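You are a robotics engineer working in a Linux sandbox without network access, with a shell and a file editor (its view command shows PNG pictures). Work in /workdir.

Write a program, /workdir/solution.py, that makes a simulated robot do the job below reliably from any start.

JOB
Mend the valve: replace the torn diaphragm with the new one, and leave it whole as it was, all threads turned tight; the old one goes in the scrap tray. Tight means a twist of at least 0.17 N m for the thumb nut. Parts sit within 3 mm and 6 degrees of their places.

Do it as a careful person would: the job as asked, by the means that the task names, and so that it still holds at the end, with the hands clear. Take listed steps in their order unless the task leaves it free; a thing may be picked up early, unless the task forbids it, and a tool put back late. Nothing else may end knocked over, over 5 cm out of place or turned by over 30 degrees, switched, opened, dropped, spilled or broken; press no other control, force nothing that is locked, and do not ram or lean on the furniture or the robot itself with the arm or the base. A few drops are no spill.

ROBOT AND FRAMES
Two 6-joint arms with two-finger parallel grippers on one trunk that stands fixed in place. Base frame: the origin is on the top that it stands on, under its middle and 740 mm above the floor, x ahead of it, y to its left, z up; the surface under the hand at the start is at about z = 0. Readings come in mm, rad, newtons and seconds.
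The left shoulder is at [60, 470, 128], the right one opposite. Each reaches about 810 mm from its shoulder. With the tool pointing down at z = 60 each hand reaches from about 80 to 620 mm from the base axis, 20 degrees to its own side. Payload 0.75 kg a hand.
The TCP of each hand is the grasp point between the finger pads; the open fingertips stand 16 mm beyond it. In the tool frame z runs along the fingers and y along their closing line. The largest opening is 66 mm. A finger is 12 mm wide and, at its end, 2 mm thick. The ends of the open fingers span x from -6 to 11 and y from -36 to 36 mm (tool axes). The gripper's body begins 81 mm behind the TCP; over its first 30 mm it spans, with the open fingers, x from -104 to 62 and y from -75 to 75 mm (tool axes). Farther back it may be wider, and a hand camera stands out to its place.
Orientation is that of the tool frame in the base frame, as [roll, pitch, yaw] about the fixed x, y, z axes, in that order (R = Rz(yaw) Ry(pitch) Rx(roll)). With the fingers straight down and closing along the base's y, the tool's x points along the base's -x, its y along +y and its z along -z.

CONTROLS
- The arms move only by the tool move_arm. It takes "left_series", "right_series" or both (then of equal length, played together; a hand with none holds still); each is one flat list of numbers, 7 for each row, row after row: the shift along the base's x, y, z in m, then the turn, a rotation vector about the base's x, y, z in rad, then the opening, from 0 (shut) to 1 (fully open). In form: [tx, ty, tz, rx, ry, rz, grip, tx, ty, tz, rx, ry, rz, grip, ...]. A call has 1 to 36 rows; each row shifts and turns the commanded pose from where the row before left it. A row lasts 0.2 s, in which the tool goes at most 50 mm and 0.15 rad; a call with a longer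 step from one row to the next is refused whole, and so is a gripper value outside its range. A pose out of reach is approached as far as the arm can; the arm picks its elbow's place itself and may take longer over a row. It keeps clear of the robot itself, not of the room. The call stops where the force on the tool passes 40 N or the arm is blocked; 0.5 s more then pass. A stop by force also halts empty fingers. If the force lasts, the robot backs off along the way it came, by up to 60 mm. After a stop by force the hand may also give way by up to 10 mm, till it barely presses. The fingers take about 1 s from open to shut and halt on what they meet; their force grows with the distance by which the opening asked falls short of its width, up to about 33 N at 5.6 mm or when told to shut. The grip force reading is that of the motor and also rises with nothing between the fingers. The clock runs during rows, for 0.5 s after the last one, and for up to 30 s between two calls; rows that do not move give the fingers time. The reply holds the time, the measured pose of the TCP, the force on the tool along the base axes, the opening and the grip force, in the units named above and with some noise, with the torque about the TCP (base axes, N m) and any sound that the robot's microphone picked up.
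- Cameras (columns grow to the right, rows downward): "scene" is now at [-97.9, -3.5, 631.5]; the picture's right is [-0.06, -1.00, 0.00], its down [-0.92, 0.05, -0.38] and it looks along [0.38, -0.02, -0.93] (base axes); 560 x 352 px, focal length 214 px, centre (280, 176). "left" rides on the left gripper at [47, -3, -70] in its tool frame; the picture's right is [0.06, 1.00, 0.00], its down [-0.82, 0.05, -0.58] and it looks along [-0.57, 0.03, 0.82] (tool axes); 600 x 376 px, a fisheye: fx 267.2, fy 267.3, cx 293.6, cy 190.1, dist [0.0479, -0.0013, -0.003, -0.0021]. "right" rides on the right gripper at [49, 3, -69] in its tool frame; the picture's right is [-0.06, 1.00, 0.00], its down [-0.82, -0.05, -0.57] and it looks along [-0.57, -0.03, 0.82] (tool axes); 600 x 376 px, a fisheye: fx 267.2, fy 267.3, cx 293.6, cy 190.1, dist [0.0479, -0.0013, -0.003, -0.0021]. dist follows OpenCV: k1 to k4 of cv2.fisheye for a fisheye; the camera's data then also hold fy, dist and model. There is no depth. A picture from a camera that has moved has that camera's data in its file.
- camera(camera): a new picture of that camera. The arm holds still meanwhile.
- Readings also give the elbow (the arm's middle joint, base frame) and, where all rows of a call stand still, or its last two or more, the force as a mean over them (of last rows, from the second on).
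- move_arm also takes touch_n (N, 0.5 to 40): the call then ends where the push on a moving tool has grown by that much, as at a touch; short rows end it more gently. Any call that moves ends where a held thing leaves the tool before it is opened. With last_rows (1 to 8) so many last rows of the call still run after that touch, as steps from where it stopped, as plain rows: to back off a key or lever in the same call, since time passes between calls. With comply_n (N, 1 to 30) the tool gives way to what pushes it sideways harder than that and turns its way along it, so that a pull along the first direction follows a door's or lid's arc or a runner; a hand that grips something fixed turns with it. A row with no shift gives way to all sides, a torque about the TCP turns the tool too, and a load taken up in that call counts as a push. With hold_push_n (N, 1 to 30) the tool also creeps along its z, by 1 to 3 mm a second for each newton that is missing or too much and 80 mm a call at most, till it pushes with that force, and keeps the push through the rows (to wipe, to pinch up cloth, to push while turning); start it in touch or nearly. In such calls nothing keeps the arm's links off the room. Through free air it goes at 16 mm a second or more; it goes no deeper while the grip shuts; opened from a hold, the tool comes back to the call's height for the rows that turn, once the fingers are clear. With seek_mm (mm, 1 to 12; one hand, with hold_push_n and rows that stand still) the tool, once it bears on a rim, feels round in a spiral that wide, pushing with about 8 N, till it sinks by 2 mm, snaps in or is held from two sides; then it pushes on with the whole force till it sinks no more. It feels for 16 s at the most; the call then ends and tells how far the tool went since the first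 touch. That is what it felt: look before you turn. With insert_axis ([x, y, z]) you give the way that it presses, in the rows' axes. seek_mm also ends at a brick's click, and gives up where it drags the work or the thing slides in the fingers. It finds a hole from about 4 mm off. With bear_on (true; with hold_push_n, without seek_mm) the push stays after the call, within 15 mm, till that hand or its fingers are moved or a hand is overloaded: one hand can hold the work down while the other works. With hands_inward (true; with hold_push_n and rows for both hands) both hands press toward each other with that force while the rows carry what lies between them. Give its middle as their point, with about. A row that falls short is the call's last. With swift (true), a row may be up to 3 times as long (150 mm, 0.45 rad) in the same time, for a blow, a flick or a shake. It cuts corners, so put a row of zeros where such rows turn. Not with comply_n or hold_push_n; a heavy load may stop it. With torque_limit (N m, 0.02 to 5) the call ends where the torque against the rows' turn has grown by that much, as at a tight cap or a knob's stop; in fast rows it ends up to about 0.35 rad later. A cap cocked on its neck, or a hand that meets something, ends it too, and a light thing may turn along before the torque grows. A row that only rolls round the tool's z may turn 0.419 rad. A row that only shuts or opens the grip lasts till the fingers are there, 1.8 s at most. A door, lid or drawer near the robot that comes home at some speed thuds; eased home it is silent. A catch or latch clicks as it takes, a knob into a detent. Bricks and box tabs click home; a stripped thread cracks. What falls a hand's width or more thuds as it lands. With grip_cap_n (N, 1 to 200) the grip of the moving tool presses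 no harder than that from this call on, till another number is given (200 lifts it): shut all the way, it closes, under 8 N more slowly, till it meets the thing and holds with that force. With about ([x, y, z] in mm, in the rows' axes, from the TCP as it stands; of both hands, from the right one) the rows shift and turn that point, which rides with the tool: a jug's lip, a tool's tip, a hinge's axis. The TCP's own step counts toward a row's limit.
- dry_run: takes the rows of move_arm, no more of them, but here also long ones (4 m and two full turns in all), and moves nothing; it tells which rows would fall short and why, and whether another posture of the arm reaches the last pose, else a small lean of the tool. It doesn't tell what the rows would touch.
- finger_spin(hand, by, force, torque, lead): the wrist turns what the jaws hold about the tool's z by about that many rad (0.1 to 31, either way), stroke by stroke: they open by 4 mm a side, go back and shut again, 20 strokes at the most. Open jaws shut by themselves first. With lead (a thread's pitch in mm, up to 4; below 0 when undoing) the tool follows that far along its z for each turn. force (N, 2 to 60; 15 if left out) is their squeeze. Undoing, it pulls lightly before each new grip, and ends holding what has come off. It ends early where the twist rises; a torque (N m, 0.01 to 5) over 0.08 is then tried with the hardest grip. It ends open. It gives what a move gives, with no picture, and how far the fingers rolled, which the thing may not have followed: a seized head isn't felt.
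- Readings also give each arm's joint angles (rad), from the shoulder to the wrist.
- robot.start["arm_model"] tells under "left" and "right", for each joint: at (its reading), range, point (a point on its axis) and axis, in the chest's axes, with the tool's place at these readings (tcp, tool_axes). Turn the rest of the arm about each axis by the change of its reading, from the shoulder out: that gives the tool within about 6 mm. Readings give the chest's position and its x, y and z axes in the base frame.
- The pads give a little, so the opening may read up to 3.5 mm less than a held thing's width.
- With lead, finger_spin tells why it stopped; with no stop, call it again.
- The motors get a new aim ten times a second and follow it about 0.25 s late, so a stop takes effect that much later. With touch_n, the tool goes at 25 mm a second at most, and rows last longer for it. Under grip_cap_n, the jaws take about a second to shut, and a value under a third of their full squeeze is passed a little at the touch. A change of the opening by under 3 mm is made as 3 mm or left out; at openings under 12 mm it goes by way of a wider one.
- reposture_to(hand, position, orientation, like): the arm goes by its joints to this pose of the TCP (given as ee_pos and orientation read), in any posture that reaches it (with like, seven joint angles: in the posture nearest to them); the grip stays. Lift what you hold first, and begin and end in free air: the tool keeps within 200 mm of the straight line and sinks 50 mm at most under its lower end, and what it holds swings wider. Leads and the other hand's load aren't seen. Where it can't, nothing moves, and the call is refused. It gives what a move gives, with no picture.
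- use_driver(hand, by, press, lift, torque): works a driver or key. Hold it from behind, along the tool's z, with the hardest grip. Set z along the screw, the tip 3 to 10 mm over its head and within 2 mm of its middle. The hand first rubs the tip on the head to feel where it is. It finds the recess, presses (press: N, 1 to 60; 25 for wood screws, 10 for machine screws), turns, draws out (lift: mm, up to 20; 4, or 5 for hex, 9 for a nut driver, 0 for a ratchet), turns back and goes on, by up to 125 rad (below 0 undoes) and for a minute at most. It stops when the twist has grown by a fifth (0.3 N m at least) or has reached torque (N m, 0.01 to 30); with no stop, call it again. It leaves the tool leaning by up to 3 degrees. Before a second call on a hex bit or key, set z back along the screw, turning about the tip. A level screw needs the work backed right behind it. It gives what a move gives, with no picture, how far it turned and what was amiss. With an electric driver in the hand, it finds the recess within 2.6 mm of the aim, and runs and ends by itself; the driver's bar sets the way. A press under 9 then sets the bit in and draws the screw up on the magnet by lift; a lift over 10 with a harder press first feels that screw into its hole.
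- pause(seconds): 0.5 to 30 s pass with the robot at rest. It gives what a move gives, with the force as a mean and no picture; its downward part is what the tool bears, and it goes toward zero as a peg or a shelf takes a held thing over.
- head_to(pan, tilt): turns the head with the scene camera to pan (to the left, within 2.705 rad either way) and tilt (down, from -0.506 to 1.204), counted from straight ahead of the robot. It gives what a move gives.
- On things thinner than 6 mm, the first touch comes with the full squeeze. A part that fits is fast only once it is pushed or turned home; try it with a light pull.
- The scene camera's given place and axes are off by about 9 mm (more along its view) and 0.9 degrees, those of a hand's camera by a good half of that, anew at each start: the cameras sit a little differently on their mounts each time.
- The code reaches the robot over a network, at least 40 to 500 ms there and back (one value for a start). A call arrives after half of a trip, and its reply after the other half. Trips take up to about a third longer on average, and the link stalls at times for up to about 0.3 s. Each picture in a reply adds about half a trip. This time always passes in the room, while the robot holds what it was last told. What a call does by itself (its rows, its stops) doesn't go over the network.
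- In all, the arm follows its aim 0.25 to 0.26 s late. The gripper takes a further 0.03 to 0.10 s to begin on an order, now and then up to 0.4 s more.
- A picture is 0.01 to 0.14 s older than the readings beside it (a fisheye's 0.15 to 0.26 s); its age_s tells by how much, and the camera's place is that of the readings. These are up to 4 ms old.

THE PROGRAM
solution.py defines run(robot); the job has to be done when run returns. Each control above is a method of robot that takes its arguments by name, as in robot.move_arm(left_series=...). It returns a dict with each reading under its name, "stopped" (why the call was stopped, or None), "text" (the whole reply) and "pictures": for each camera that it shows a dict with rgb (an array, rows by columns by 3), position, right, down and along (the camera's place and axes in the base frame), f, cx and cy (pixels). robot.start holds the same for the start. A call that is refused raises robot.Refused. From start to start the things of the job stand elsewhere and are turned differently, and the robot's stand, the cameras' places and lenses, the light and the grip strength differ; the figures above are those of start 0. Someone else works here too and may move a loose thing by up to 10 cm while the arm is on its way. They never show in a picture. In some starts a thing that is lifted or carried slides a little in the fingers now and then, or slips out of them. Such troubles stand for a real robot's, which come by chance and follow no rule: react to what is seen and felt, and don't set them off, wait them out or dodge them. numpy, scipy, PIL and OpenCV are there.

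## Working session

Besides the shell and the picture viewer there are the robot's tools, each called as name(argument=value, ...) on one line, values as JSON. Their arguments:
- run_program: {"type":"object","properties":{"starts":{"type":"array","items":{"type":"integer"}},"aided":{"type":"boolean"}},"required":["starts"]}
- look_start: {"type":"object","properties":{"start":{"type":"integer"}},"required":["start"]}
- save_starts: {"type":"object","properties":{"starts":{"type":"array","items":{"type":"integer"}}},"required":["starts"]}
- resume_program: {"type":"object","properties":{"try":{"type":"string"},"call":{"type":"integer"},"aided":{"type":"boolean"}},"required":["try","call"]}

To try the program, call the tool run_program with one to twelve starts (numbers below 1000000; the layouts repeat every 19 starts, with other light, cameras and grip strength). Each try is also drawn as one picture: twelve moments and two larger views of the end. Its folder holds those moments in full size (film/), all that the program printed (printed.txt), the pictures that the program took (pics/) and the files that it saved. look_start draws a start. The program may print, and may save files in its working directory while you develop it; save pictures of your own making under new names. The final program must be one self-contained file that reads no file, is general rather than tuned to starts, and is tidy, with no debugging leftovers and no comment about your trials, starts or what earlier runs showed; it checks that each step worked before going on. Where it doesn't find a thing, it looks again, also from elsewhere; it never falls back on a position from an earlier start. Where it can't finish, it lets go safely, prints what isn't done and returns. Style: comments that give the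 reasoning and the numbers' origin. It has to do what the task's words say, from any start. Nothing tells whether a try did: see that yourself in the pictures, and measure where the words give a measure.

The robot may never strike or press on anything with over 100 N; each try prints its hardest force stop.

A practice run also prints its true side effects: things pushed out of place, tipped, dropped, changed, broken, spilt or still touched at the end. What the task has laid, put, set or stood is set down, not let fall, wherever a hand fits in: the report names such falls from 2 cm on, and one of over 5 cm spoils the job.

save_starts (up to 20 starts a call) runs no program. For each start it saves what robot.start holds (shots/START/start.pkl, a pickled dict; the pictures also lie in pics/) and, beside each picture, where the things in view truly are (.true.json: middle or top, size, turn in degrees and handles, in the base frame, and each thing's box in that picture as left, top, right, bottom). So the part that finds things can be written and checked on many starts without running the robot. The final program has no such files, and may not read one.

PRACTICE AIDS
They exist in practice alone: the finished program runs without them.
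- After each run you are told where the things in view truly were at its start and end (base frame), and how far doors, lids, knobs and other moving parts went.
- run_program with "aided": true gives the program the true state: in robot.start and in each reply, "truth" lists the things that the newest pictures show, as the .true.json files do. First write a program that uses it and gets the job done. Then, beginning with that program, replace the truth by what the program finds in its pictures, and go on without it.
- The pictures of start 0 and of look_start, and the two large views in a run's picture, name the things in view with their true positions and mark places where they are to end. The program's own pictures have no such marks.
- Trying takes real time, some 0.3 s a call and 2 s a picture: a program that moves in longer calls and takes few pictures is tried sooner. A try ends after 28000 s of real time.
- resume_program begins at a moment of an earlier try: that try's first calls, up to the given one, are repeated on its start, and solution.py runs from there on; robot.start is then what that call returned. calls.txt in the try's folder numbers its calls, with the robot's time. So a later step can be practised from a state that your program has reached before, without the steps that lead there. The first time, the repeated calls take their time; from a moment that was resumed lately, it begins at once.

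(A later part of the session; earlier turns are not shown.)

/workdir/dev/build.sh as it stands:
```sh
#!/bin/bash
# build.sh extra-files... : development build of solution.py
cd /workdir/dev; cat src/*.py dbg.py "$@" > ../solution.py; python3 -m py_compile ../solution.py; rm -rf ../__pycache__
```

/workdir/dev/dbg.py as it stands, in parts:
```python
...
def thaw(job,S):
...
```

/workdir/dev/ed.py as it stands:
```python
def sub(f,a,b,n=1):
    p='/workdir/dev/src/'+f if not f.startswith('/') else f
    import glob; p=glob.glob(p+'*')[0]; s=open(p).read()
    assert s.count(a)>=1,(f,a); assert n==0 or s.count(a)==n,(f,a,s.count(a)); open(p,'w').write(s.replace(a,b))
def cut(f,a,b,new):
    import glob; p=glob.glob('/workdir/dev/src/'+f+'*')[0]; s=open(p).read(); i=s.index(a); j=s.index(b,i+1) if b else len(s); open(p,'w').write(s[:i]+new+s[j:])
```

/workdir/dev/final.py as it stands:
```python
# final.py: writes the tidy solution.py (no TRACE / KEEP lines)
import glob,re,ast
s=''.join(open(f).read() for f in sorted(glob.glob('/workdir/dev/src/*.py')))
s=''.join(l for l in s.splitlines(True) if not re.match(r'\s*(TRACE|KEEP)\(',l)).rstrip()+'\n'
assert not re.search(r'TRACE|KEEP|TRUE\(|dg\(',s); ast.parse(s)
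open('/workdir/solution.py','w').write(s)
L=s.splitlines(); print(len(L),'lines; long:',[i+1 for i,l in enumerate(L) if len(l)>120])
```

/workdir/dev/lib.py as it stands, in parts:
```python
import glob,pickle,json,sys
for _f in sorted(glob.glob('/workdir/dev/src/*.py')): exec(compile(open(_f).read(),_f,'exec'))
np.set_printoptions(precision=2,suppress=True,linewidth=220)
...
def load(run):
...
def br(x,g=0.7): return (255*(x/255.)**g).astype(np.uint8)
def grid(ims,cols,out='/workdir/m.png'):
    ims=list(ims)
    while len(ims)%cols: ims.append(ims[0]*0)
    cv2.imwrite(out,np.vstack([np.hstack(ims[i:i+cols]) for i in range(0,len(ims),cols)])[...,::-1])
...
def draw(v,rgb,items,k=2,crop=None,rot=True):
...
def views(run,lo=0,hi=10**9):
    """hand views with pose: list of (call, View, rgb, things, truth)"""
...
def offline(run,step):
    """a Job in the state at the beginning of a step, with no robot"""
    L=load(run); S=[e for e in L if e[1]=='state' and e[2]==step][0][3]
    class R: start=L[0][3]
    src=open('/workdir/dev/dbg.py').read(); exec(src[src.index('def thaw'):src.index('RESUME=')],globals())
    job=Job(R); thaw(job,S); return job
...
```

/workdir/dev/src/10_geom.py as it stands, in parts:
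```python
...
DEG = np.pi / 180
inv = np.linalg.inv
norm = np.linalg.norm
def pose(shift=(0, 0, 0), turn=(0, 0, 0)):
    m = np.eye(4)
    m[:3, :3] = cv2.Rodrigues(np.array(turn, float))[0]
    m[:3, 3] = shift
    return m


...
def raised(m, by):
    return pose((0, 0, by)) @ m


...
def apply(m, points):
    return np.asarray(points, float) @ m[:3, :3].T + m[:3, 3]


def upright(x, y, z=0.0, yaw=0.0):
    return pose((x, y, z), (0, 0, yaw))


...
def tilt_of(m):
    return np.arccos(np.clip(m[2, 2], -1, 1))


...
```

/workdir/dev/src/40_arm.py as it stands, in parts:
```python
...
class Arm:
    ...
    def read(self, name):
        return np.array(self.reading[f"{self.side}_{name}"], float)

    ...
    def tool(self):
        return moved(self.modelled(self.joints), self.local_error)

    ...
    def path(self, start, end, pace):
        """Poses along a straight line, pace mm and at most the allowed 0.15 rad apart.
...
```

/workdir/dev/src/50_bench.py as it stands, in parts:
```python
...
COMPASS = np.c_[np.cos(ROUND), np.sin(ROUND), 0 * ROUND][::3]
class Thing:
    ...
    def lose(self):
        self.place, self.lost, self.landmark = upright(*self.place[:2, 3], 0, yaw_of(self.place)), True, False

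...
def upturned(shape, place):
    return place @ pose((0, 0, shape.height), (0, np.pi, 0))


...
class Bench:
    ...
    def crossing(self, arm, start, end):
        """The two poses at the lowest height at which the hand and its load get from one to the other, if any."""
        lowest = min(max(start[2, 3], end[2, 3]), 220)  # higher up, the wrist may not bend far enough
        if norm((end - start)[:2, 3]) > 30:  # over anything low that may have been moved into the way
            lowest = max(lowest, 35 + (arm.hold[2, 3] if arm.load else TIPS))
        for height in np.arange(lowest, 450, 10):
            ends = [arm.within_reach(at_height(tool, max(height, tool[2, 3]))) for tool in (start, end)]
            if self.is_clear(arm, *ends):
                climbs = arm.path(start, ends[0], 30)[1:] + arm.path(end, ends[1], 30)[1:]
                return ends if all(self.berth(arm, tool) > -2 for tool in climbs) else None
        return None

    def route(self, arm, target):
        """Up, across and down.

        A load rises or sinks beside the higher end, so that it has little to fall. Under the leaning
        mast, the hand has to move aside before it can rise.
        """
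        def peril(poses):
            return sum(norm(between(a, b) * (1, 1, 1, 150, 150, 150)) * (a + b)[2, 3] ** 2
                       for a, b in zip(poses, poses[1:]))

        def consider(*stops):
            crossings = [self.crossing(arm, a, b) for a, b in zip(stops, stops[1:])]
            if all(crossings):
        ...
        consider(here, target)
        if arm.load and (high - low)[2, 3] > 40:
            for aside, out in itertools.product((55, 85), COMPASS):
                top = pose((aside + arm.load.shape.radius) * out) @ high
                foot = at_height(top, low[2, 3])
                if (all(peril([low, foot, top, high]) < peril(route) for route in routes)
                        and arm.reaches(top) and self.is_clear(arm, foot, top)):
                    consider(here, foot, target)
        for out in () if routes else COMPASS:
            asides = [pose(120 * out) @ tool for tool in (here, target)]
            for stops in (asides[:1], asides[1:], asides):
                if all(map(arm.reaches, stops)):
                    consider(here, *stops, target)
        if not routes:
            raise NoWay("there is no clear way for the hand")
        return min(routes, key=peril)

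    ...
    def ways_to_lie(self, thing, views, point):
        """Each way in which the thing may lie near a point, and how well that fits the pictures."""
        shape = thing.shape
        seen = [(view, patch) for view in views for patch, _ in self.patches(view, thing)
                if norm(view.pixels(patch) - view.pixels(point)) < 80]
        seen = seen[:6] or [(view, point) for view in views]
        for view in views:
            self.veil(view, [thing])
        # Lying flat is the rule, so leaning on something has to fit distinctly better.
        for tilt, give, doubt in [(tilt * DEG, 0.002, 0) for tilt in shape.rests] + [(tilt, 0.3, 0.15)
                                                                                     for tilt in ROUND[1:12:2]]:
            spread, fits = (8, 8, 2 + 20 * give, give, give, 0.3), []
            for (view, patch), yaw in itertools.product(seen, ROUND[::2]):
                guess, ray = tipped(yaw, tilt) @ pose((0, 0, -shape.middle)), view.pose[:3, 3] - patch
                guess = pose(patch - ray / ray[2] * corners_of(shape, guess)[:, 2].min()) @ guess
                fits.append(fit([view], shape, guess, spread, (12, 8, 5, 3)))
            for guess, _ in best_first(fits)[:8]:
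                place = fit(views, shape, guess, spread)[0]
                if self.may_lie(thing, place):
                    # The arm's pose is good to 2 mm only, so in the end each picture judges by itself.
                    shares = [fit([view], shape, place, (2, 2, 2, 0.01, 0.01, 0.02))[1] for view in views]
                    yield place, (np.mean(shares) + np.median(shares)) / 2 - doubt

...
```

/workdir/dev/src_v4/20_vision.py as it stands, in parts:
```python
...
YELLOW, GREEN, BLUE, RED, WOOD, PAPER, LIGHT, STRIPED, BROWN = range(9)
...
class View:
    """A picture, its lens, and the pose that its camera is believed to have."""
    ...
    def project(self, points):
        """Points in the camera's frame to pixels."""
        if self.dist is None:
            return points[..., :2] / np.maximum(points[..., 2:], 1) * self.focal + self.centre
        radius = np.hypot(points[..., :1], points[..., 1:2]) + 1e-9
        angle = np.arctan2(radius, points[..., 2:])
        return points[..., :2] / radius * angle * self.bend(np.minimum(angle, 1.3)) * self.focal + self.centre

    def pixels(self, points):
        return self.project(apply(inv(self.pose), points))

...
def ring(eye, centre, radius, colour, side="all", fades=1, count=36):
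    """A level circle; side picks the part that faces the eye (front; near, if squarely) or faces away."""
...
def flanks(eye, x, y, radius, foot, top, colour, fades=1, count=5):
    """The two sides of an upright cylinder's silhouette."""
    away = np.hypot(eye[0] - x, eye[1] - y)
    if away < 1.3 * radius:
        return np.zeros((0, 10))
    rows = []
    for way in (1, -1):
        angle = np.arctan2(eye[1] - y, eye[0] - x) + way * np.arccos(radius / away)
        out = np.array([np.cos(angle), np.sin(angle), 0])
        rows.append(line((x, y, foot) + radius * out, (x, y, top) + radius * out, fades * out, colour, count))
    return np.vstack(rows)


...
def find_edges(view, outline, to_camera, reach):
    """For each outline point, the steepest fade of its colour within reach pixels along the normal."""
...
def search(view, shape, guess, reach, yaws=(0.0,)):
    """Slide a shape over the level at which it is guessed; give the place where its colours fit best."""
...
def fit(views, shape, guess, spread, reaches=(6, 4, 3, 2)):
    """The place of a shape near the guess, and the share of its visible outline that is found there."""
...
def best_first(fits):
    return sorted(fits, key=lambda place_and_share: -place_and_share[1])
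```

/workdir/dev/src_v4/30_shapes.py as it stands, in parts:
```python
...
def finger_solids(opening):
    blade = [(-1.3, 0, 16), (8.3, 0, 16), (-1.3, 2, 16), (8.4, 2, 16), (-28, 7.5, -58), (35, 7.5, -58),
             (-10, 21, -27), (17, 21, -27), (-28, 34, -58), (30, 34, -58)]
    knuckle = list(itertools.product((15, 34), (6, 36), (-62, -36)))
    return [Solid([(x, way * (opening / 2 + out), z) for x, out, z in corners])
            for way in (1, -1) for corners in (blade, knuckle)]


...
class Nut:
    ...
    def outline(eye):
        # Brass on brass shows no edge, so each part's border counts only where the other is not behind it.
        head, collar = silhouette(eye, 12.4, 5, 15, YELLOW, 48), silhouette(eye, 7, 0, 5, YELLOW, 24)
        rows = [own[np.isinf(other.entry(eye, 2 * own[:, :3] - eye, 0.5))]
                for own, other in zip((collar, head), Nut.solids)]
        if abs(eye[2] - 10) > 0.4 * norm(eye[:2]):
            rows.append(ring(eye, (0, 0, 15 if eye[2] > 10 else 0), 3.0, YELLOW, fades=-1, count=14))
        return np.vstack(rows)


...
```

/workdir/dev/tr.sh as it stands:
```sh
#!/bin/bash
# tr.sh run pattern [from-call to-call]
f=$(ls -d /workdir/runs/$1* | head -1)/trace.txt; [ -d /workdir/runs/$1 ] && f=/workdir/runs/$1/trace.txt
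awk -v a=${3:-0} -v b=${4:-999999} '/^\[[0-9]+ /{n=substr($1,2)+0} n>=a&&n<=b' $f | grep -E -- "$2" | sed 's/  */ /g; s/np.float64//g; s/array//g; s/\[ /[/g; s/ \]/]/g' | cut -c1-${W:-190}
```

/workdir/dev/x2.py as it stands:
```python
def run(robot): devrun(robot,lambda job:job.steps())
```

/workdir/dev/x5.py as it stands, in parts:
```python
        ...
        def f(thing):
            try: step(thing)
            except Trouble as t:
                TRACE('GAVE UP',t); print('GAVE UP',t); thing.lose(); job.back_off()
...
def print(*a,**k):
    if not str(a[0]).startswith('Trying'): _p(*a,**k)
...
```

run_program(starts=[109,41,12,102], aided=true)

```text
start 109: the program ran to its end; ended at 3888 s after 2058 calls; force stops 0; side effects: none; picture: runs/039_start109/film.png
truly, at the start (base frame, mm): new diaphragm middle [243.0, -24.0, 12.0], turned -25.0 degrees; valve bonnet middle [160.0, 150.0, 106.0], turned -90.0 degrees; thumb nut middle [118.0, 192.0, 85.0], turned -90.0 degrees; thumb nut middle [202.0, 192.0, 85.0], turned -90.0 degrees; thumb nut middle [118.0, 108.0, 85.0], turned -90.0 degrees; thumb nut middle [202.0, 108.0, 85.0], turned -90.0 degrees; scrap tray top [130.0, -180.0, 4.0], turned -90.0 degrees; leaflet middle [363.0, 319.0, 133.0], turned -100.0 degrees
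truly, at the end (base frame, mm): valve bonnet middle [159.0, 151.0, 106.0], turned -90.0 degrees; thumb nut middle [118.0, 192.0, 92.0], turned -173.0 degrees; thumb nut middle [202.0, 192.0, 92.0], turned -123.0 degrees; thumb nut middle [118.0, 108.0, 92.0], turned -157.0 degrees; thumb nut middle [202.0, 108.0, 92.0], turned -98.0 degrees; torn diaphragm middle [130.0, -183.0, 16.0], turned -128.0 degrees; scrap tray top [130.0, -182.0, 4.0], turned -90.0 degrees; leaflet middle [363.0, 319.0, 133.0], turned -100.0 degrees
ALL DONE

start 41: the program ran to its end; ended at 2518 s after 1808 calls; force stops 0; side effects: none; picture: runs/039_start41/film.png
truly, at the start (base frame, mm): new diaphragm middle [313.0, -44.0, 12.0], turned 87.0 degrees; valve bonnet middle [90.0, -150.0, 106.0], turned 90.0 degrees; thumb nut middle [132.0, -192.0, 85.0], turned 90.0 degrees; thumb nut middle [48.0, -192.0, 85.0], turned 90.0 degrees; thumb nut middle [132.0, -108.0, 85.0], turned 90.0 degrees; thumb nut middle [48.0, -108.0, 85.0], turned 90.0 degrees; scrap tray top [120.0, 180.0, 4.0], turned 90.0 degrees
truly, at the end (base frame, mm): valve spring middle [90.0, -151.0, 82.0], turned -83.0 degrees; valve bonnet middle [89.0, -149.0, 106.0], turned 90.0 degrees; thumb nut middle [132.0, -192.0, 92.0], turned -159.0 degrees; thumb nut middle [48.0, -192.0, 92.0], turned -158.0 degrees; thumb nut middle [132.0, -108.0, 92.0], turned 120.0 degrees; thumb nut middle [48.0, -108.0, 92.0], turned 137.0 degrees; torn diaphragm middle [118.0, 185.0, 16.0], turned -58.0 degrees; scrap tray top [120.0, 181.0, 4.0], turned 90.0 degrees
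ALL DONE

start 12: the program ran to its end; ended at 2709 s after 1808 calls; force stops 0; side effects: none; picture: runs/039_start12/film.png
truly, at the start (base frame, mm): new diaphragm middle [169.0, -35.0, 12.0], turned -150.0 degrees; valve bonnet middle [210.0, 150.0, 106.0], turned -90.0 degrees; thumb nut middle [168.0, 192.0, 85.0], turned -90.0 degrees; thumb nut middle [252.0, 192.0, 85.0], turned -90.0 degrees; thumb nut middle [168.0, 108.0, 85.0], turned -90.0 degrees; thumb nut middle [252.0, 108.0, 85.0], turned -90.0 degrees; scrap tray top [180.0, -180.0, 4.0], turned -90.0 degrees; leaflet middle [465.0, 149.0, 133.0], turned -89.0 degrees; scrap tray middle [180.0, -180.0, 11.0], turned -90.0 degrees
truly, at the end (base frame, mm): valve bonnet middle [210.0, 150.0, 106.0], turned -90.0 degrees; thumb nut middle [168.0, 192.0, 92.0], turned -113.0 degrees; thumb nut middle [252.0, 192.0, 92.0], turned -142.0 degrees; thumb nut middle [168.0, 108.0, 92.0], turned -53.0 degrees; thumb nut middle [252.0, 108.0, 92.0], turned 132.0 degrees; torn diaphragm middle [180.0, -177.0, 16.0], turned 60.0 degrees; scrap tray top [180.0, -177.0, 4.0], turned -90.0 degrees; leaflet middle [465.0, 149.0, 133.0], turned -89.0 degrees
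ALL DONE

start 102: the program ran to its end; ended at 2071 s after 1469 calls; force stops 0; side effects: none; picture: runs/039_start102/film.png
truly, at the start (base frame, mm): new diaphragm middle [246.0, 37.0, 12.0], turned 97.0 degrees; valve bonnet middle [160.0, 100.0, 106.0], turned -90.0 degrees; thumb nut middle [118.0, 142.0, 85.0], turned -90.0 degrees; thumb nut middle [202.0, 142.0, 85.0], turned -90.0 degrees; thumb nut middle [118.0, 58.0, 85.0], turned -90.0 degrees; thumb nut middle [202.0, 58.0, 85.0], turned -90.0 degrees; scrap tray top [130.0, -230.0, 4.0], turned -90.0 degrees; leaflet middle [409.0, 218.0, 133.0], turned -88.0 degrees; scrap tray middle [130.0, -230.0, 11.0], turned -90.0 degrees
truly, at the end (base frame, mm): valve bonnet middle [161.0, 101.0, 106.0], turned -90.0 degrees; thumb nut middle [118.0, 142.0, 91.0], turned -60.0 degrees; thumb nut middle [202.0, 142.0, 92.0], turned -124.0 degrees; thumb nut middle [118.0, 58.0, 92.0], turned -55.0 degrees; thumb nut middle [202.0, 58.0, 92.0], turned 52.0 degrees; torn diaphragm middle [130.0, -234.0, 16.0], turned 45.0 degrees; scrap tray top [130.0, -230.0, 4.0], turned -90.0 degrees; leaflet middle [409.0, 218.0, 133.0], turned -88.0 degrees; scrap tray middle [130.0, -230.0, 11.0], turned -90.0 degrees
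ALL DONE
```

```bash
cd /workdir/dev; python3 dr.py 039 | cut -c1-420; grep -c "FORCED" ../runs/039*/trace.txt; grep -c "out of reach" ../runs/039*/trace.txt
```

```text
039_start102
 698 DROP spring [256,304,36] |x[0,0.82,177,0.73] FOUND true t0 @241 303 13 err 2 !866 the bonnet is not where it was |x[0,0.93,121,0.17] FOUND true t0 @-45 136 36 err 2 
 932 DROP thumb [63,188,60] |x[0,0.99,180,0.76] FOUND true t0 @53 185 8 err 2 
 1061 DROP thumb [136,76,128] |x[0,0.85,180,0.66] FOUND true t0 @128 68 86 err 1 
 1229 DROP thumb [157,93,154] |x[0,1.0,47,0.61] FOUND true t0 @346 -111 8 err 1 
 1365 DROP thumb [60,256,30] |x[0,1.0,47,0.64] FOUND true t0 @52 264 8 err 2 
039_start109
 739 DROP spring [154,149,92] |x[0,0.91,19,0.32] FOUND true t0 @160 151 83 err 0 
 819 DROP spring [175,343,39] |x[0,0.77,176,0.69] FOUND true t0 @176 348 13 err 1 
 890 DROP spring |x[0,0.61,175,0.57] FOUND true t0 @138 375 13 err 1 
 1099 DROP thumb [39,223,36] |x[0,0.99,180,0.76] FOUND true t0 @44 230 8 err 1 
 1236 DROP thumb [113,105,117] |x[180,0.88,0,0.75] FOUND true t180 @60 182 8 err 1 |x[90,0.84,47,0.44] FOUND true t90 @15 166 12 err 1 |x[51,0.78,130,0.46] FOUND true t47 @-33 180 10 err 1 !1333 there is no clear way for the hand 
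 1419 DROP thumb [75,107,149] |x[0,0.96,180,0.75] FOUND true t0 @78 108 8 err 0 
 1563 DROP thumb |x[0,0.74,177,0.72] FOUND true t180 @10 324 8 err 5 
 1593 DROP thumb |x[0,0.74,177,0.72] FOUND true t180 @7 324 8 err 5 
 1633 DROP thumb [1,225,32] |x[180,0.86,0,0.78] FOUND true t180 @7 251 8 err 0 |x[90,0.8,47,0.5] FOUND true t90 @52 252 12 err 1 |x[90,0.88,47,0.45] FOUND true t90 @29 182 12 err 1 |x[90,0.77,47,0.44] FOUND true t90 @52 160 12 err 2 |x[47,0.94,130,0.49] FOUND true t47 @-24 265 10 err 1 
 1871 DROP thumb |x[0,0.99,180,0.76] FOUND true t0 @118 192 91 err 1 
 1898 DROP thumb |x[0,1.0,180,0.78] FOUND true t0 @118 192 91 err 1 
 1924 DROP thumb |x[0,0.99,180,0.76] FOUND true t0 @118 192 91 err 1 
 1951 DROP thumb |x[0,1.0,180,0.77] FOUND true t0 @118 192 91 err 1 
 2008 DROP thumb |x[0,0.99,180,0.77] FOUND true t0 @50 235 8 err 1 
039_start12
 714 DROP spring [200,382,31] |x[0,0.71,90,0.62] FOUND true t0 @188 356 13 err 3 
 829 DROP spring [283,234,106] |x[90,0.65,61,0.57] FOUND true t90 @356 289 10 err 4 |x[90,0.68,0,0.43] FOUND true t90 @235 355 10 err 4 !900 the spring is not where it was |x[90,0.74,0,0.39] FOUND true t90 @235 355 10 err 3 |x[0,0.74,172,0.67] FOUND true t0 @307 298 13 err 2 
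 1127 DROP thumb [185,242,82] |x[180,0.86,47,0.33] FOUND true t180 @93 245 8 err 3 |x[90,0.84,0,0.39] FOUND true t90 @46 129 12 err 2 |x[90,0.83,47,0.44] FOUND true t90 @-42 122 12 err 3 !1233 the left arm cannot go that way 
 1365 DROP thumb [102,161,26] |x[0,0.89,180,0.69] FOUND true t0 @101 157 8 err 1 
 1535 DROP thumb [214,137,154] |x[180,0.83,0,0.66] FOUND true t180 @233 118 86 err 1 |x[90,0.7,180,0.41] FOUND true t90 @106 170 12 err 2 |x[0,0.91,180,0.68] FOUND true t0 @79 121 8 err 1 
 1740 DROP thumb [87,214,47] |x[0,0.99,180,0.77] FOUND true t0 @78 201 8 err 2 
039_start41
 753 DROP spring [197,-20,103] |x[0,0.8,170,0.73] FOUND true t0 @188 -32 13 err 2 
 810 DROP spring [217,-207,82] |x[0,0.7,179,0.64] FOUND true t0 @164 -274 13 err 1 
 981 DROP thumb [-16,-187,59] |x[0,0.97,180,0.75] FOUND true t0 @-16 -185 8 err 0 
 1135 DROP thumb [-48,-194,59] |x[180,0.87,0,0.74] FOUND true t180 @-11 -204 8 err 1 |x[90,0.71,47,0.43] FOUND true t90 @175 -331 12 err 2 |x[47,0.83,180,0.46] FOUND true t47 @192 -288 10 err 2 !1321 the right arm cannot go that way 
 1335 DROP thumb [-17,-125,103] |x[180,0.83,0,0.67] FOUND true t180 @4 -161 8 err 1 |x[90,0.8,125,0.49] FOUND true t90 @192 -261 12 err 1 |x[90,0.96,47,0.47] FOUND true t90 @222 -230 12 err 1 |x[90,0.91,47,0.43] FOUND true t90 @202 -312 12 err 1 |x[90,0.89,47,0.51] FOUND true t90 @199 -291 12 err 1 
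 1669 DROP thumb [219,-83,123] |x[0,0.99,180,0.76] FOUND true t0 @180 -131 8 err 1 
../runs/039_start102/trace.txt:1
../runs/039_start109/trace.txt:9
../runs/039_start12/trace.txt:6
../runs/039_start41/trace.txt:5
../runs/039_start102/trace.txt:0
../runs/039_start109/trace.txt:2
../runs/039_start12/trace.txt:5
../runs/039_start41/trace.txt:3
```

```bash
cd /workdir/dev; W=230 ./tr.sh 039_start109 'travel|TROUBLE|carrier|reach|closed|FORCED' 1322 1345; echo; W=230 ./tr.sh 039_start12 'travel|TROUBLE|carrier|reach|closed|FORCED' 1222 1245; echo;  W=230 ./tr.sh 039_start41 'travel|TROUBLE|carrier|reach|closed|FORCED' 1308 1330; echo; W=200 ./tr.sh 039_start109 'travel|TROUBLE|carrier|reach|closed|FORCED|measure|hold|INDU|examine' 1530 1600
```

```text
[1322 2384s] travel left [-71.51 229.74 200.] -54.053 heights [201, 201, 200]
[1324 2387s] travel left [-30.43 201.32 62.73] -109.471 heights [201, 201, 63]
[1328 2396s] travel left [-58.06 200.56 62.73] -49.471 heights [64, 64, 63]
[1331 2401s] travel left [-71.21 176.25 62.73] 10.529 heights [63, 63, 63]
[1333 2404s] carrier left 180.0 inf
[1333 2404s] carrier left 157.109 1721.996
[1333 2404s] TROUBLE there is no clear way for the hand
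[1335 2439s] carrier left 180.0 inf
[1335 2439s] carrier left 150.109 2919.061
[1335 2439s] travel left [-23.24 161.09 54.15] 73.308 heights [100, 100, 54]
[1343 2454s] closed thumb nut 23.4 [1.1 -0.1 4.6] [0.19 -0.05 0.09 -0.06 0.15 0.01]

[1222 1836s] reply move_arm {'left hand out of reach, approached as far as the arm can': 'row 14 (row 14: joint 5 at its end (1 is at the shoulder); short by 14.0 mm and 0.0 rad)'}
[1223 1840s] reply move_arm {'left hand out of reach, approached as far as the arm can': 'row 15 (row 15: joint 5 at its end (1 is at the shoulder); short by 6.0 mm and 0.122 rad)'}
[1226 1846s] travel left [-34.18 161.91 68.34] -106.131 heights [68, 68, 68]
[1229 1851s] travel left [-64.38 149.46 68.34] -46.131 heights [72, 72, 68]
[1231 1854s] carrier left 180.0 inf
[1231 1854s] FORCED ASKEW
[1231 1854s] carrier left 89.992 648.846
[1231 1854s] travel left [-42.22 136.75 53.63] 120.0 heights [411, 411, 54]
[1233 1872s] reply move_arm {'left hand out of reach, approached as far as the arm can': 'row 3 (row 3: joint 5 at its end (1 is at the shoulder); short by 2.0 mm and 0.122 rad)'}
[1233 1872s] TROUBLE the left arm cannot go that way
[1235 1874s] reply move_arm {'left hand out of reach, approached as far as the arm can': 'row 2 (row 2: joint 5 at its end (1 is at the shoulder); short by 10.0 mm and 0.0 rad)'}
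[1235 1874s] carrier left 180.0 inf
[1235 1874s] carrier left 131.992 758.168
[1235 1874s] travel left [-52.18 168.44 52.37] -71.421 heights [412, 220, 52]
[1243 1888s] closed thumb nut 22.3 [0.3 1.1 0.8] [0.44 0.19 -0.06 -0.23 0.04 -0.39]

[1319 1811s] carrier right 180.0 4093.791
[1319 1811s] travel right [-22.58 -122.9 45.94] 163.323 heights [399, 399, 46]
[1320 1816s] reply move_arm {'right hand out of reach, approached as far as the arm can': 'row 18 (row 18: joint 5 at its end (1 is at the shoulder); short by 4.0 mm and 0.0 rad)'}
[1321 1818s] reply move_arm {'right hand out of reach, approached as far as the arm can': 'row 7 (row 7: joint 5 at its end (1 is at the shoulder); short by 6.0 mm and 0.14 rad)'}
[1321 1818s] TROUBLE the right arm cannot go that way
[1323 1820s] reply move_arm {'right hand out of reach, approached as far as the arm can': 'row 1 (row 1: joint 5 at its end (1 is at the shoulder); short by 6.0 mm and 0.0 rad)'}
[1323 1820s] carrier right 180.0 4124.725
[1323 1820s] travel right [-16.52 -122.28 45.94] 28.323 heights [396, 230, 46]

[1530 2789s] hold thumb nut [-0.9 0.11 -0.19 0.08 -1.29 0.] 0.889 [1.93 0.11 23.42] TRUE [44 189 42] yaw 128.0 tilt 1 mine [44.8 188.4 40.4]
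[1530 2789s] travel left [181.42 116.34 134.07] 151.073 heights [184, 184, 134]
[1535 2803s] hold thumb nut [0.45 -0.18 -1. 0.03 0.13 0.] 1.0 [2.38 -0.07 22.42] TRUE [188 117 120] yaw -98.0 tilt 2 mine [187.9 116.1 118.9]
[1550 2825s] measure thumb nut [0.31 -0.63 0.08 0.4 0.08 -0.01] 0.912 [196.88 107.16 84.08] TRUE [202 108 92] yaw -98.0 tilt 0 mine [202.2 108.2 91.5]
[1550 2825s] carrier left 180.0 inf
[1550 2825s] FORCED ASKEW
[1550 2825s] carrier left 140.0 1753.412
[1550 2825s] travel left [15.24 301.78 44.26] 15.0 heights [171, 171, 44]
[1555 2840s] measure thumb nut [1.16 -0.07 0.95 0.25 0.35 -0.] 0.955 [43. 308.83 -0.25] TRUE [47 309 8] yaw -159.0 tilt 0 mine [47.4 309.3 6.3]
[1559 2847s] closed thumb nut 23.8 [-1.5 -0.2 4.9] [-0.57 -0.43 0.75 -0.18 0.05 -0.25]
[1561 2850s] hold thumb nut [0.14 0.07 -1.11 0.12 0.05 -0.1] 1.0 [8.26 0.06 17.64] TRUE [19 305 43] yaw -159.0 tilt 1 mine [20.3 304. 42.7]
[1562 2850s] travel left [36.42 223.44 38.87] -44.437 heights [55, 55, 39]
[1563 2854s] reply move_arm {'stopped': 'stopped in row 5 (left hand): the held thing left the tool; the commanded pose is now the measured one'}
[1563 2854s] TROUBLE the thumb nut slipped out of the fingers
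[1565 2858s] travel left [72.8 291.93 200.] -155.778 heights [200, 200, 200]
[1568 2866s] travel left [-17.33 309.09 200.] -45.778 heights [202, 202, 200]
[1570 2871s] travel left [14.77 299.32 62.73] 128.167 heights [200, 200, 63]
[1574 2882s] travel left [156.91 341.43 116.] -171.833 heights [156, 156, 116]
[1579 2892s] travel left [-26.35 323.82 62.73] 8.167 heights [188, 188, 63]
[1584 2906s] examine thumb nut [1. 323. 0.] [(0, (0.74)), (177, (0.72))]
[1584 2906s] carrier left 180.0 inf
[1584 2906s] carrier left 173.0 736.074
[1584 2906s] travel left [3.68 315.11 41.94] -98.355 heights [62, 62, 42]
[1585 2918s] reply move_arm {'left hand out of reach, approached as far as the arm can': "row 6 (row 6: the arm would meet the robot's body; short by 1.0 mm and 0.07 rad)"}
[1587 2921s] measure thumb nut [-0.63 -0.6 -2.91 -0.08 0.32 -0.03] 0.662 [4.17 322.18 -6.96] TRUE [10 324 8] yaw -159.0 tilt 180 mine [10.4 323.2 3.4]
[1592 2930s] closed thumb nut 22.4 [-4.4 0.3 10.4] [3.38 -0.23 -0.32 0.06 -0.23 0.41]
[1593 2932s] reply move_arm {'stopped': 'stopped in row 9 (left hand): the held thing left the tool; the commanded pose is now the measured one'}
[1593 2932s] TROUBLE the thumb nut slipped out of the fingers
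[1595 2936s] travel left [280. 470. 330.] -0.0 heights [220, 330, 330]
```

```bash
cd /workdir/dev; python3 - <<'EOF'
from lib import *
for r in ('039_start109','039_start12','039_start41'):
    L=load(r); print(r,L[-1][0])
EOF
W=120 ./tr.sh 039_start12 'examine' 1127 1160;  W=120 ./tr.sh 039_start41 'examine' 1135 1175; W=120 ./tr.sh 039_start109 'examine' 1236 1270; ls ../runs/039_start109/pics | tail -3; ls ../runs/039_start109/pics | wc -l; sed -n 1573,1585p ../runs/039_start109/calls.txt | cut -c1-100
```

```text
039_start109 2058
039_start12 1808
039_start41 1808
[1144 1692s] examine thumb nut [94. 253. 0.] [(180, (0.86)), (47, (0.33))]
[1153 1560s] examine thumb nut [-14. -204. 0.] [(180, (0.87)), (0, (0.74))]
[1256 2248s] examine thumb nut [51. 181. 0.] [(180, (0.88)), (0, (0.75))]
986_left.png
999_left.json
999_left.png
710
1573 2882.3 s move_arm
1574 2882.7 s camera
1575 2885.6 s move_arm
1576 2889.0 s move_arm
1577 2890.5 s move_arm
1578 2892.1 s move_arm
1579 2892.6 s camera
1580 2895.2 s move_arm
1581 2902.1 s move_arm
1582 2904.8 s move_arm
1583 2906.3 s move_arm
1584 2906.8 s camera
1585 2917.8 s move_arm
```

```bash
cd /workdir/dev; cat > t23.py <<'EOF'
from lib import *
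ims=[]
for run,lo,hi,pt in (('039_start109',1571,1584,(1,323,0)),('039_start109',1245,1256,(51,181,0))):
    V=views(run,lo,hi)[-3:]
    for n,v,rgb,th,tr in V:
        res=[]
        for g in (upright(*pt),upturned(Nut,upright(*pt))):
            res.append(best_first(fit([v],Nut,search(v,Nut,raised(g,z),12),(4,4,2,.01,.01,.1)) for z in (0,-4))[0])
        print(n,[(apply(p,(0,0,7.5)).round(1),round(s,2)) for p,s in res])
        p=res[1][0]; c=v.size-1-v.pixels(apply(p,(0,0,7.5))); c=np.clip(c,45,v.size-45).round()
        ims.append(draw(v,rgb,[(Nut,p)],4,(c[0]-40,c[1]-40,c[0]+40,c[1]+40)))
grid(ims,3)
EOF
python3 t23.py
```

```text
1574 [(array([  4. , 323.8,   1.3]), np.float64(0.74)), (array([  3.4, 324.5,   5.1]), np.float64(0.82))]
1579 [(array([  2.4, 322.8,   2.9]), np.float64(0.68)), (array([ -3.7, 321.9,   3.2]), np.float64(0.91))]
1584 [(array([  6.8, 323.1,   1.5]), np.float64(0.79)), (array([  7.6, 323.3,   5.3]), np.float64(0.84))]
1249 [(array([ 53.5, 179.7,   6.1]), np.float64(0.35)), (array([ 52.7, 178.1,   4.3]), np.float64(0.9))]
1254 [(array([ 55.2, 179.5,   1. ]), np.float64(0.78)), (array([ 55.8, 178.3,   4.3]), np.float64(0.82))]
1256 [(array([ 57.6, 180.7,  -0.4]), np.float64(0.75)), (array([ 57.7, 180.7,   4.3]), np.float64(0.92))]
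```

View /workdir/m.png

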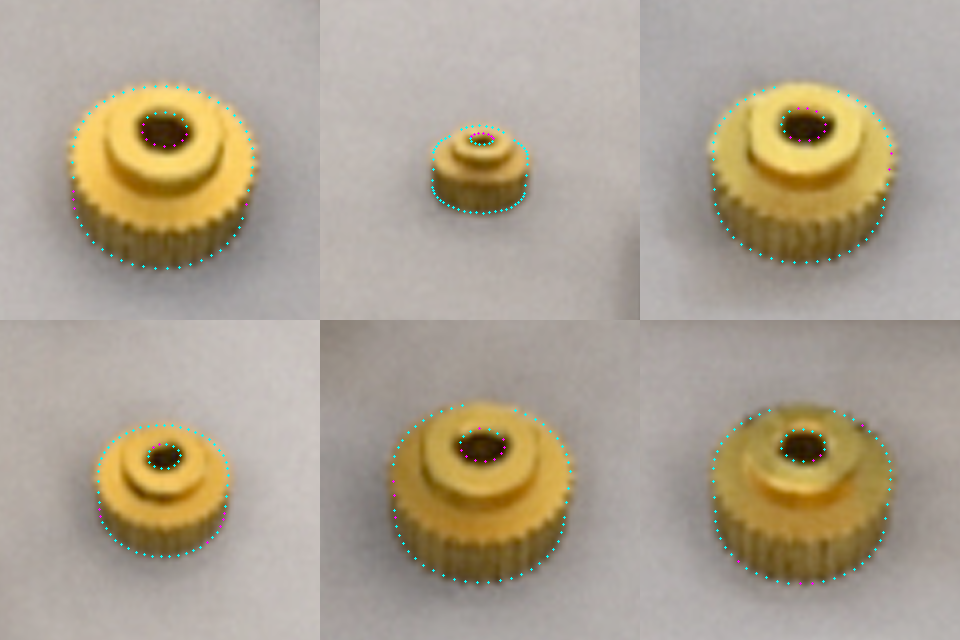

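```bash
cd /workdir/dev; cat t12.py; cat > t24.py <<'EOF'
# collect all examine cases (views, things, truth) into cases.pkl
from lib import *
import re,os
C=[]
for d in sorted(glob.glob('/workdir/runs/035*')+glob.glob('/workdir/runs/039*')+glob.glob('/workdir/runs/031*')):
    run=d.split('/')[-1]; T=open(d+'/trace.txt').read().splitlines(); L=load(run); cams={e[0]:e for e in L if e[1]=='camera'}; VW={e[0]:e for e in L if e[1]=='view'}
    states=[e for e in L if e[1]=='state']
    for i,l in enumerate(T):
        m=re.match(r'\[(\d+) \d+s\] examine (.*?) \[(.*?)\]',l)
        if not m or int(m[1]) not in VW: continue
        n=int(m[1]); k=re.search(r'TRUE \[(.*?)\].*tilt (\d+) mine \[(.*?)\]',T[i+1]) if '   is' in T[i+1] else None
        ns=[c for c in sorted(VW) if c<=n][-3:]
        S=[e for e in states if e[0]<=n][-1][3]
        def pic(c):
            p=dict(cams[c][3]['pictures'][cams[c][2]['camera']]); p['rgb']=cv2.imencode('.jpg',p['rgb'][...,::-1],[cv2.IMWRITE_JPEG_QUALITY,96,cv2.IMWRITE_JPEG_SAMPLING_FACTOR,cv2.IMWRITE_JPEG_SAMPLING_FACTOR_444])[1]; return p
        C.append(dict(run=run,call=n,name=m[2],point=np.array(m[3].split(),float),true=(np.array(k[1].split(),float),int(k[2])) if k else None,views=[(pic(c),VW[c]) for c in ns],state=S))
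pickle.dump(C,open('cases.pkl','wb')); print(len(C),os.path.getsize('cases.pkl')/1e6)
import collections; print(collections.Counter((c['name'],c['true'] and c['true'][1]) for c in C))
EOF
python3 t24.py; cat >> lib.py <<'EOF'
def cases():
    out=pickle.load(open('/workdir/dev/cases.pkl','rb'))
    for c in out:
        V=[]
        for p,e in c['views']:
            p['rgb']=cv2.imdecode(p['rgb'],1)[...,::-1]; v=View(p); v.pose=e[2]; v.rgb=p['rgb']; v.fingers=v.hiding=[(inv(e[3]),s) for s in finger_solids(round(e[4]))]; V.append(v)
        yield c,V
EOF
cat > t25.py <<'EOF'
from lib import *
R={0:[],180:[]}
for c,V in cases():
    if c['name']!='thumb nut' or not c['true'] or c['true'][1] not in R or c['true'][0][2]>10: continue
    t=c['true'][1]; p=c['true'][0]-c['state']['job']['offset']
    for v in V:
        g=upright(*p[:2]); g=upturned(Nut,g) if t else g
        p1,s=fit([v],Nut,search(v,Nut,g,14),(4,4,3,.01,.01,.1))
        if s<.7 or norm(v.pose[:3,3]-p)>170: continue
        M=inv(v.pose)@p1; eye=inv(M)[:3,3]; row=[]
        for col in (YELLOW,LIGHT):
            def o(r,z): return ring(eye,(0,0,z),r,col,fades=-1,count=24)
            z0=0 if t else 15; f,px,n=find_edges(v,o(2.9,z0),M,2)
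            r=least_squares(lambda x:((v.project(apply(M,o(*x)[f,:3]))-px)*n).sum(1),[3,z0]); row+=[*r.x,r.fun.std(),f.mean()]
        R[t].append(row)
for t in R: print(t,len(R[t]),np.median(R[t],0),np.std(R[t],0))
EOF
python3 t25.py
```

```text
from lib import *
import lib,time
def replay(run,step,call,name,point):
    job=offline(run,step); V=views(run,0,call)[-3:]
    for t,(s,p) in zip(job.things,V[-1][3]): t.place=p
    thing=min([t for t in job.things if t.shape.__name__==name],key=lambda t:norm(t.place[:3,3]-point)); thing.lose()
    job.views_over=lambda *a:[v[1] for v in V]
    lib.TRACE=lambda *a:print(run,call,*a[1:]) if a[0]=='examine' else None
    job.examine(thing,np.array(point,float))
if __name__=='__main__':
  for a in [('022_start0',7,632,'TornDiaphragm',(179,-68,0)),('022_start0',7,643,'TornDiaphragm',(227,11,16)),('022_start0',7,673,'TornDiaphragm',(221,93,11)),('022_start0',7,699,'TornDiaphragm',(201,54,61)),
    ('022_start2',9,713,'Spring',(215,233,62)),('022_start4',9,763,'Spring',(195,126,70)),('022_start3',13,1195,'Nut',(-14,-302,0)),('022_start5',13,1015,'Nut',(58,199,0))]: replay(*a)
113 31.627865
Counter({('thumb nut', 0): 35, ('thumb nut', 90): 21, ('thumb nut', None): 14, ('spring', 0): 10, ('thumb nut', 180): 10, ('bonnet', 0): 7, ('thumb nut', 47): 5, ('spring', 90): 4, ('thumb nut', 125): 1, ('new diaphragm', 0): 1, ('thumb nut', 143): 1, ('thumb nut', 32): 1, ('torn diaphragm', 0): 1, ('bonnet', 5): 1, ('thumb nut', 1): 1})
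0 72 [ 2.98 14.99  0.16  1.    3.16 14.98  0.11  1.  ] [0.16 0.1  0.04 0.   0.11 0.09 0.03 0.  ]
180 21 [3.26 0.92 0.36 1.   3.43 0.73 0.48 1.  ] [0.16 0.27 0.11 0.   0.17 0.21 0.11 0.03]
```

```bash
cd /workdir/dev; cat > t26.py <<'EOF'
# replay the examine cases: t26.py part nparts
from lib import *
import lib,time
job=offline('031_start25',1); out=[]
for i,(c,V) in enumerate(cases()):
    if i%2!=int(sys.argv[1]) or (len(sys.argv)>2 and sys.argv[2] not in c['name']): continue
    lib.thaw(job,c['state'])
    for t,(s,p) in zip(job.things,c['views'][-1][1][5]): t.place=p
    same=[t for t in job.things if t.shape.name==c['name']]
    thing=min(same,key=lambda t:norm(t.place[:3,3]-c['point'])+1000*(t.place[2,3]!=0)); thing.lose()
    F=best_first(job.ways_to_lie(thing,V,c['point']))
    fold=(lambda p:min(tilt_of(p),np.pi-tilt_of(p))) if c['name']=='spring' else tilt_of
    if not F: out.append((c['name'],c['true'] and c['true'][1],None,0,0,i)); continue
    alt=[f for f in F if abs(fold(f[0])-fold(F[0][0]))>.3][:1]
    out.append((c['name'],c['true'] and c['true'][1],round(fold(F[0][0])/DEG),F[0][1],alt[0][1] if alt else 0,i))
pickle.dump(out,open(f'/tmp/ex{sys.argv[1]}.pkl','wb'))
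EOF
cat > t27.sh <<'EOF'
(OMP_NUM_THREADS=1 python3 t26.py 0 $1 & OMP_NUM_THREADS=1 python3 t26.py 1 $1; wait); python3 - <<'E'
import pickle,collections
O=sorted(sum((pickle.load(open(f'/tmp/ex{k}.pkl','rb')) for k in (0,1)),[]),key=lambda o:o[-1]); G=collections.defaultdict(list)
for o in O: G[o[:2]].append(o)
for k,v in sorted(G.items(),key=str):
    if k[1] is None: print(k,[(o[2],round(float(o[3]),2)) for o in v if o[3]>.4]); continue
    print(k,len(v),'least share %.2f least margin %.2f mean margin %.2f'%(min(o[3] for o in v),min(o[3]-o[4] for o in v),sum(o[3]-o[4] for o in v)/len(v)),'wrong',[(o[2],round(float(o[3]),2),o[5]) for o in v if o[2] is None or abs(o[2]-k[1])>12])
E
EOF
time bash t27.sh; python3 - <<'EOF'
from ed import *
sub('30_','''        if abs(eye[2] - 10) > 0.4 * norm(eye[:2]):
            rows.append(ring(eye, (0, 0, 15 if eye[2] > 10 else 0), 3.0, YELLOW, fades=-1, count=14))
''','''        if abs(eye[2] - 10) > 0.4 * norm(eye[:2]):  # the bore is countersunk in the collar
            level, radius = (15, 3.0) if eye[2] > 10 else (0.9, 3.25)
            rows.append(ring(eye, (0, 0, level), radius, YELLOW, fades=-1, count=18))
''')
sub('50_','''                    # The arm's pose is good to 2 mm only, so in the end each picture judges by itself.
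                    shares = [fit([view], shape, place, (2, 2, 2, 0.01, 0.01, 0.02))[1] for view in views]
''','''                    # The arm's pose is good to a few mm only, so in the end each picture judges by itself.
                    shares = [max(fit([view], shape, near, (2, 2, 2, 0.01, 0.01, 0.02))[1]
                                  for near in (place, search(view, shape, place, 8))) for view in views]
''')
EOF
time bash t27.sh
```

```text
Traceback (most recent call last):
  File "/workdir/dev/t26.py", line 9, in <module>
    same=[t for t in job.things if t.shape.name==c['name']]
                                   ^^^^^^^^^^^^
AttributeError: type object 'Stand' has no attribute 'name'
Traceback (most recent call last):
  File "/workdir/dev/t26.py", line 9, in <module>
    same=[t for t in job.things if t.shape.name==c['name']]
                                   ^^^^^^^^^^^^
AttributeError: type object 'Stand' has no attribute 'name'
Traceback (most recent call last):
  File "<stdin>", line 2, in <module>
  File "<stdin>", line 2, in <genexpr>
FileNotFoundError: [Errno 2] No such file or directory: '/tmp/ex0.pkl'

real	0m0.805s
user	0m1.350s
sys	0m0.180s
Traceback (most recent call last):
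  File "/workdir/dev/t26.py", line 9, in <module>
    same=[t for t in job.things if t.shape.name==c['name']]
                                   ^^^^^^^^^^^^
AttributeError: type object 'Stand' has no attribute 'name'
Traceback (most recent call last):
  File "/workdir/dev/t26.py", line 9, in <module>
    same=[t for t in job.things if t.shape.name==c['name']]
                                   ^^^^^^^^^^^^
AttributeError: type object 'Stand' has no attribute 'name'
Traceback (most recent call last):
  File "<stdin>", line 2, in <module>
  File "<stdin>", line 2, in <genexpr>
FileNotFoundError: [Errno 2] No such file or directory: '/tmp/ex0.pkl'

real	0m0.819s
user	0m1.411s
sys	0m0.159s
```

```bash
cd /workdir/dev; sed -i "s/t.shape.name==c/getattr(t.shape,'name','')==c/" t26.py; sed -i "s#glob.glob('/workdir/dev/src/\*.py')#glob.glob('/workdir/dev/'+__import__('os').environ.get('SRC','src')+'/*.py')#" lib.py; time SRC=src_v4 bash t27.sh; time bash t27.sh
```

```text
('bonnet', 0) 7 least share 0.86 least margin 0.61 mean margin 0.73 wrong []
('bonnet', 5) 1 least share 0.81 least margin 0.60 mean margin 0.60 wrong []
('new diaphragm', 0) 1 least share 0.99 least margin 0.83 mean margin 0.83 wrong []
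('spring', 0) 10 least share 0.63 least margin 0.10 mean margin 0.30 wrong []
('spring', 90) 4 least share 0.66 least margin 0.09 mean margin 0.24 wrong []
('thumb nut', 0) 35 least share 0.76 least margin 0.05 mean margin 0.26 wrong [(180, 0.76, 19)]
('thumb nut', 1) 1 least share 0.89 least margin 0.89 mean margin 0.89 wrong [(180, 0.89, 57)]
('thumb nut', 125) 1 least share 0.81 least margin 0.05 mean margin 0.05 wrong [(180, 0.81, 22)]
('thumb nut', 143) 1 least share 0.95 least margin 0.26 mean margin 0.26 wrong [(180, 0.95, 30)]
('thumb nut', 180) 10 least share 0.73 least margin 0.02 mean margin 0.12 wrong [(0, 0.73, 75), (0, 0.73, 76)]
('thumb nut', 32) 1 least share 0.83 least margin 0.20 mean margin 0.20 wrong []
('thumb nut', 47) 5 least share 0.77 least margin 0.34 mean margin 0.40 wrong []
('thumb nut', 90) 21 least share 0.65 least margin 0.26 mean margin 0.40 wrong []
('thumb nut', None) []
('torn diaphragm', 0) 1 least share 0.87 least margin 0.73 mean margin 0.73 wrong []
Still running in the background as job /tmp/bash_jobs.1000/fa8caa9f5d91 (pid 5009).
real	7m36.753s
user	14m52.035s
sys	0m0.399s
```

```bash
cd /workdir/dev; tail -15 /tmp/bash_jobs.1000/fa8caa9f5d91/stdout; python3 - <<'EOF'
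from lib import *
ims=[]
for i,(c,V) in enumerate(cases()):
    if i in (19,57,22,30):
        print(i,c['run'],c['call'],c['point'],c['true'])
        for v in V[1:]:
            q=np.clip(v.pixels(c['point']+(0,0,8)),60,v.size-60).astype(int); ims.append(cv2.resize(br(v.rgb[q[1]-55:q[1]+55,q[0]-55:q[0]+55]),None,fx=2,fy=2)[::-1,::-1])
grid(ims,4)
EOF
```

```text
('bonnet', 0) 7 least share 0.86 least margin 0.59 mean margin 0.70 wrong []
('bonnet', 5) 1 least share 0.81 least margin 0.60 mean margin 0.60 wrong []
('new diaphragm', 0) 1 least share 0.99 least margin 0.81 mean margin 0.81 wrong []
('spring', 0) 10 least share 0.65 least margin 0.07 mean margin 0.24 wrong []
('spring', 90) 4 least share 0.67 least margin 0.09 mean margin 0.25 wrong []
('thumb nut', 0) 35 least share 0.85 least margin 0.00 mean margin 0.05 wrong [(180, 0.85, 19), (180, 1.0, 65), (180, 0.92, 74), (180, 0.99, 99)]
('thumb nut', 1) 1 least share 0.98 least margin 0.66 mean margin 0.66 wrong [(180, 0.98, 57)]
('thumb nut', 125) 1 least share 0.94 least margin 0.21 mean margin 0.21 wrong [(180, 0.94, 22)]
('thumb nut', 143) 1 least share 0.94 least margin 0.30 mean margin 0.30 wrong [(180, 0.94, 30)]
('thumb nut', 180) 10 least share 0.77 least margin 0.18 mean margin 0.25 wrong []
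('thumb nut', 32) 1 least share 0.83 least margin 0.04 mean margin 0.04 wrong []
('thumb nut', 47) 5 least share 0.78 least margin 0.19 mean margin 0.30 wrong []
('thumb nut', 90) 21 least share 0.74 least margin 0.20 mean margin 0.41 wrong []
('thumb nut', None) []
('torn diaphragm', 0) 1 least share 0.87 least margin 0.66 mean margin 0.66 wrong []
19 035_start100 919 [254. 240.   0.] (array([236., 283.,   8.]), 0)
22 035_start102 521 [263. 265.   0.] (array([252., 270.,  14.]), 125)
30 035_start106 302 [238. -60.   0.] (array([253., -54.,  13.]), 143)
57 035_start117 1001 [180. -93.   0.] (array([ 208., -145.,   92.]), 1)
```

View /workdir/m.png

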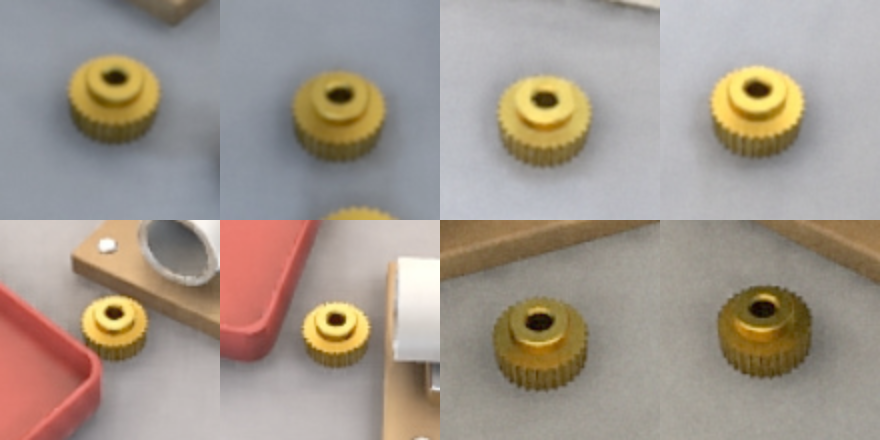

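```bash
cd /workdir/dev; python3 - <<'EOF'
from ed import *
cut('30_','''        if abs(eye[2] - 10) > 0.4 * norm(eye[:2]):''','''        return np.vstack(rows)''','''        if eye[2] - 10 > 0.4 * norm(eye[:2]):
            rows.append(ring(eye, (0, 0, 15), 3.0, YELLOW, fades=-1, count=18))
        elif 10 - eye[2] > 0.4 * norm(eye[:2]):  # in the collar, the bore turns dark only 0.9 mm down
            rows.append(ring(eye, eye * (0.9, 0.9, 0) / -eye[2], 3.25, YELLOW, fades=-1, count=18))
''')
sub('50_','''        for out in () if routes else COMPASS:
''','''        soaring = all(max(tool[2, 3] for tool in route) > max(high[2, 3], 150) + 60 for route in routes)
        for out in COMPASS if soaring else ():
''')
sub('50_','''Under the leaning
        mast, the hand has to move aside before it can rise.''','''Near the mast,
        the hand has to move aside before it can turn or rise.''')
sub('50_','np.arange(lowest, 450, 10)','np.arange(lowest, 360, 10)')
EOF
sed -i "s/if i%2!=int(sys.argv\[1\]) or/if i%2!=int(sys.argv[1]) or (c['true'] and c['true'][1] in (90,47)) or/" t26.py; time bash t27.sh nut
```

```text
('thumb nut', 0) 35 least share 0.85 least margin 0.20 mean margin 0.28 wrong [(180, 0.91, 19)]
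('thumb nut', 1) 1 least share 0.97 least margin 0.50 mean margin 0.50 wrong [(180, 0.97, 57)]
('thumb nut', 125) 1 least share 0.95 least margin 0.23 mean margin 0.23 wrong [(180, 0.95, 22)]
('thumb nut', 143) 1 least share 0.95 least margin 0.31 mean margin 0.31 wrong [(180, 0.95, 30)]
('thumb nut', 180) 10 least share 0.81 least margin 0.22 mean margin 0.26 wrong []
('thumb nut', 32) 1 least share 0.83 least margin 0.21 mean margin 0.21 wrong []
('thumb nut', None) []
real	6m21.007s
user	11m17.949s
sys	0m0.361s
```

```bash
cd /workdir/dev; python3 final.py; rm -rf src_v5; cp -r src src_v5; ./build.sh x2.py
```

```text
1899 lines; long: [718]
```

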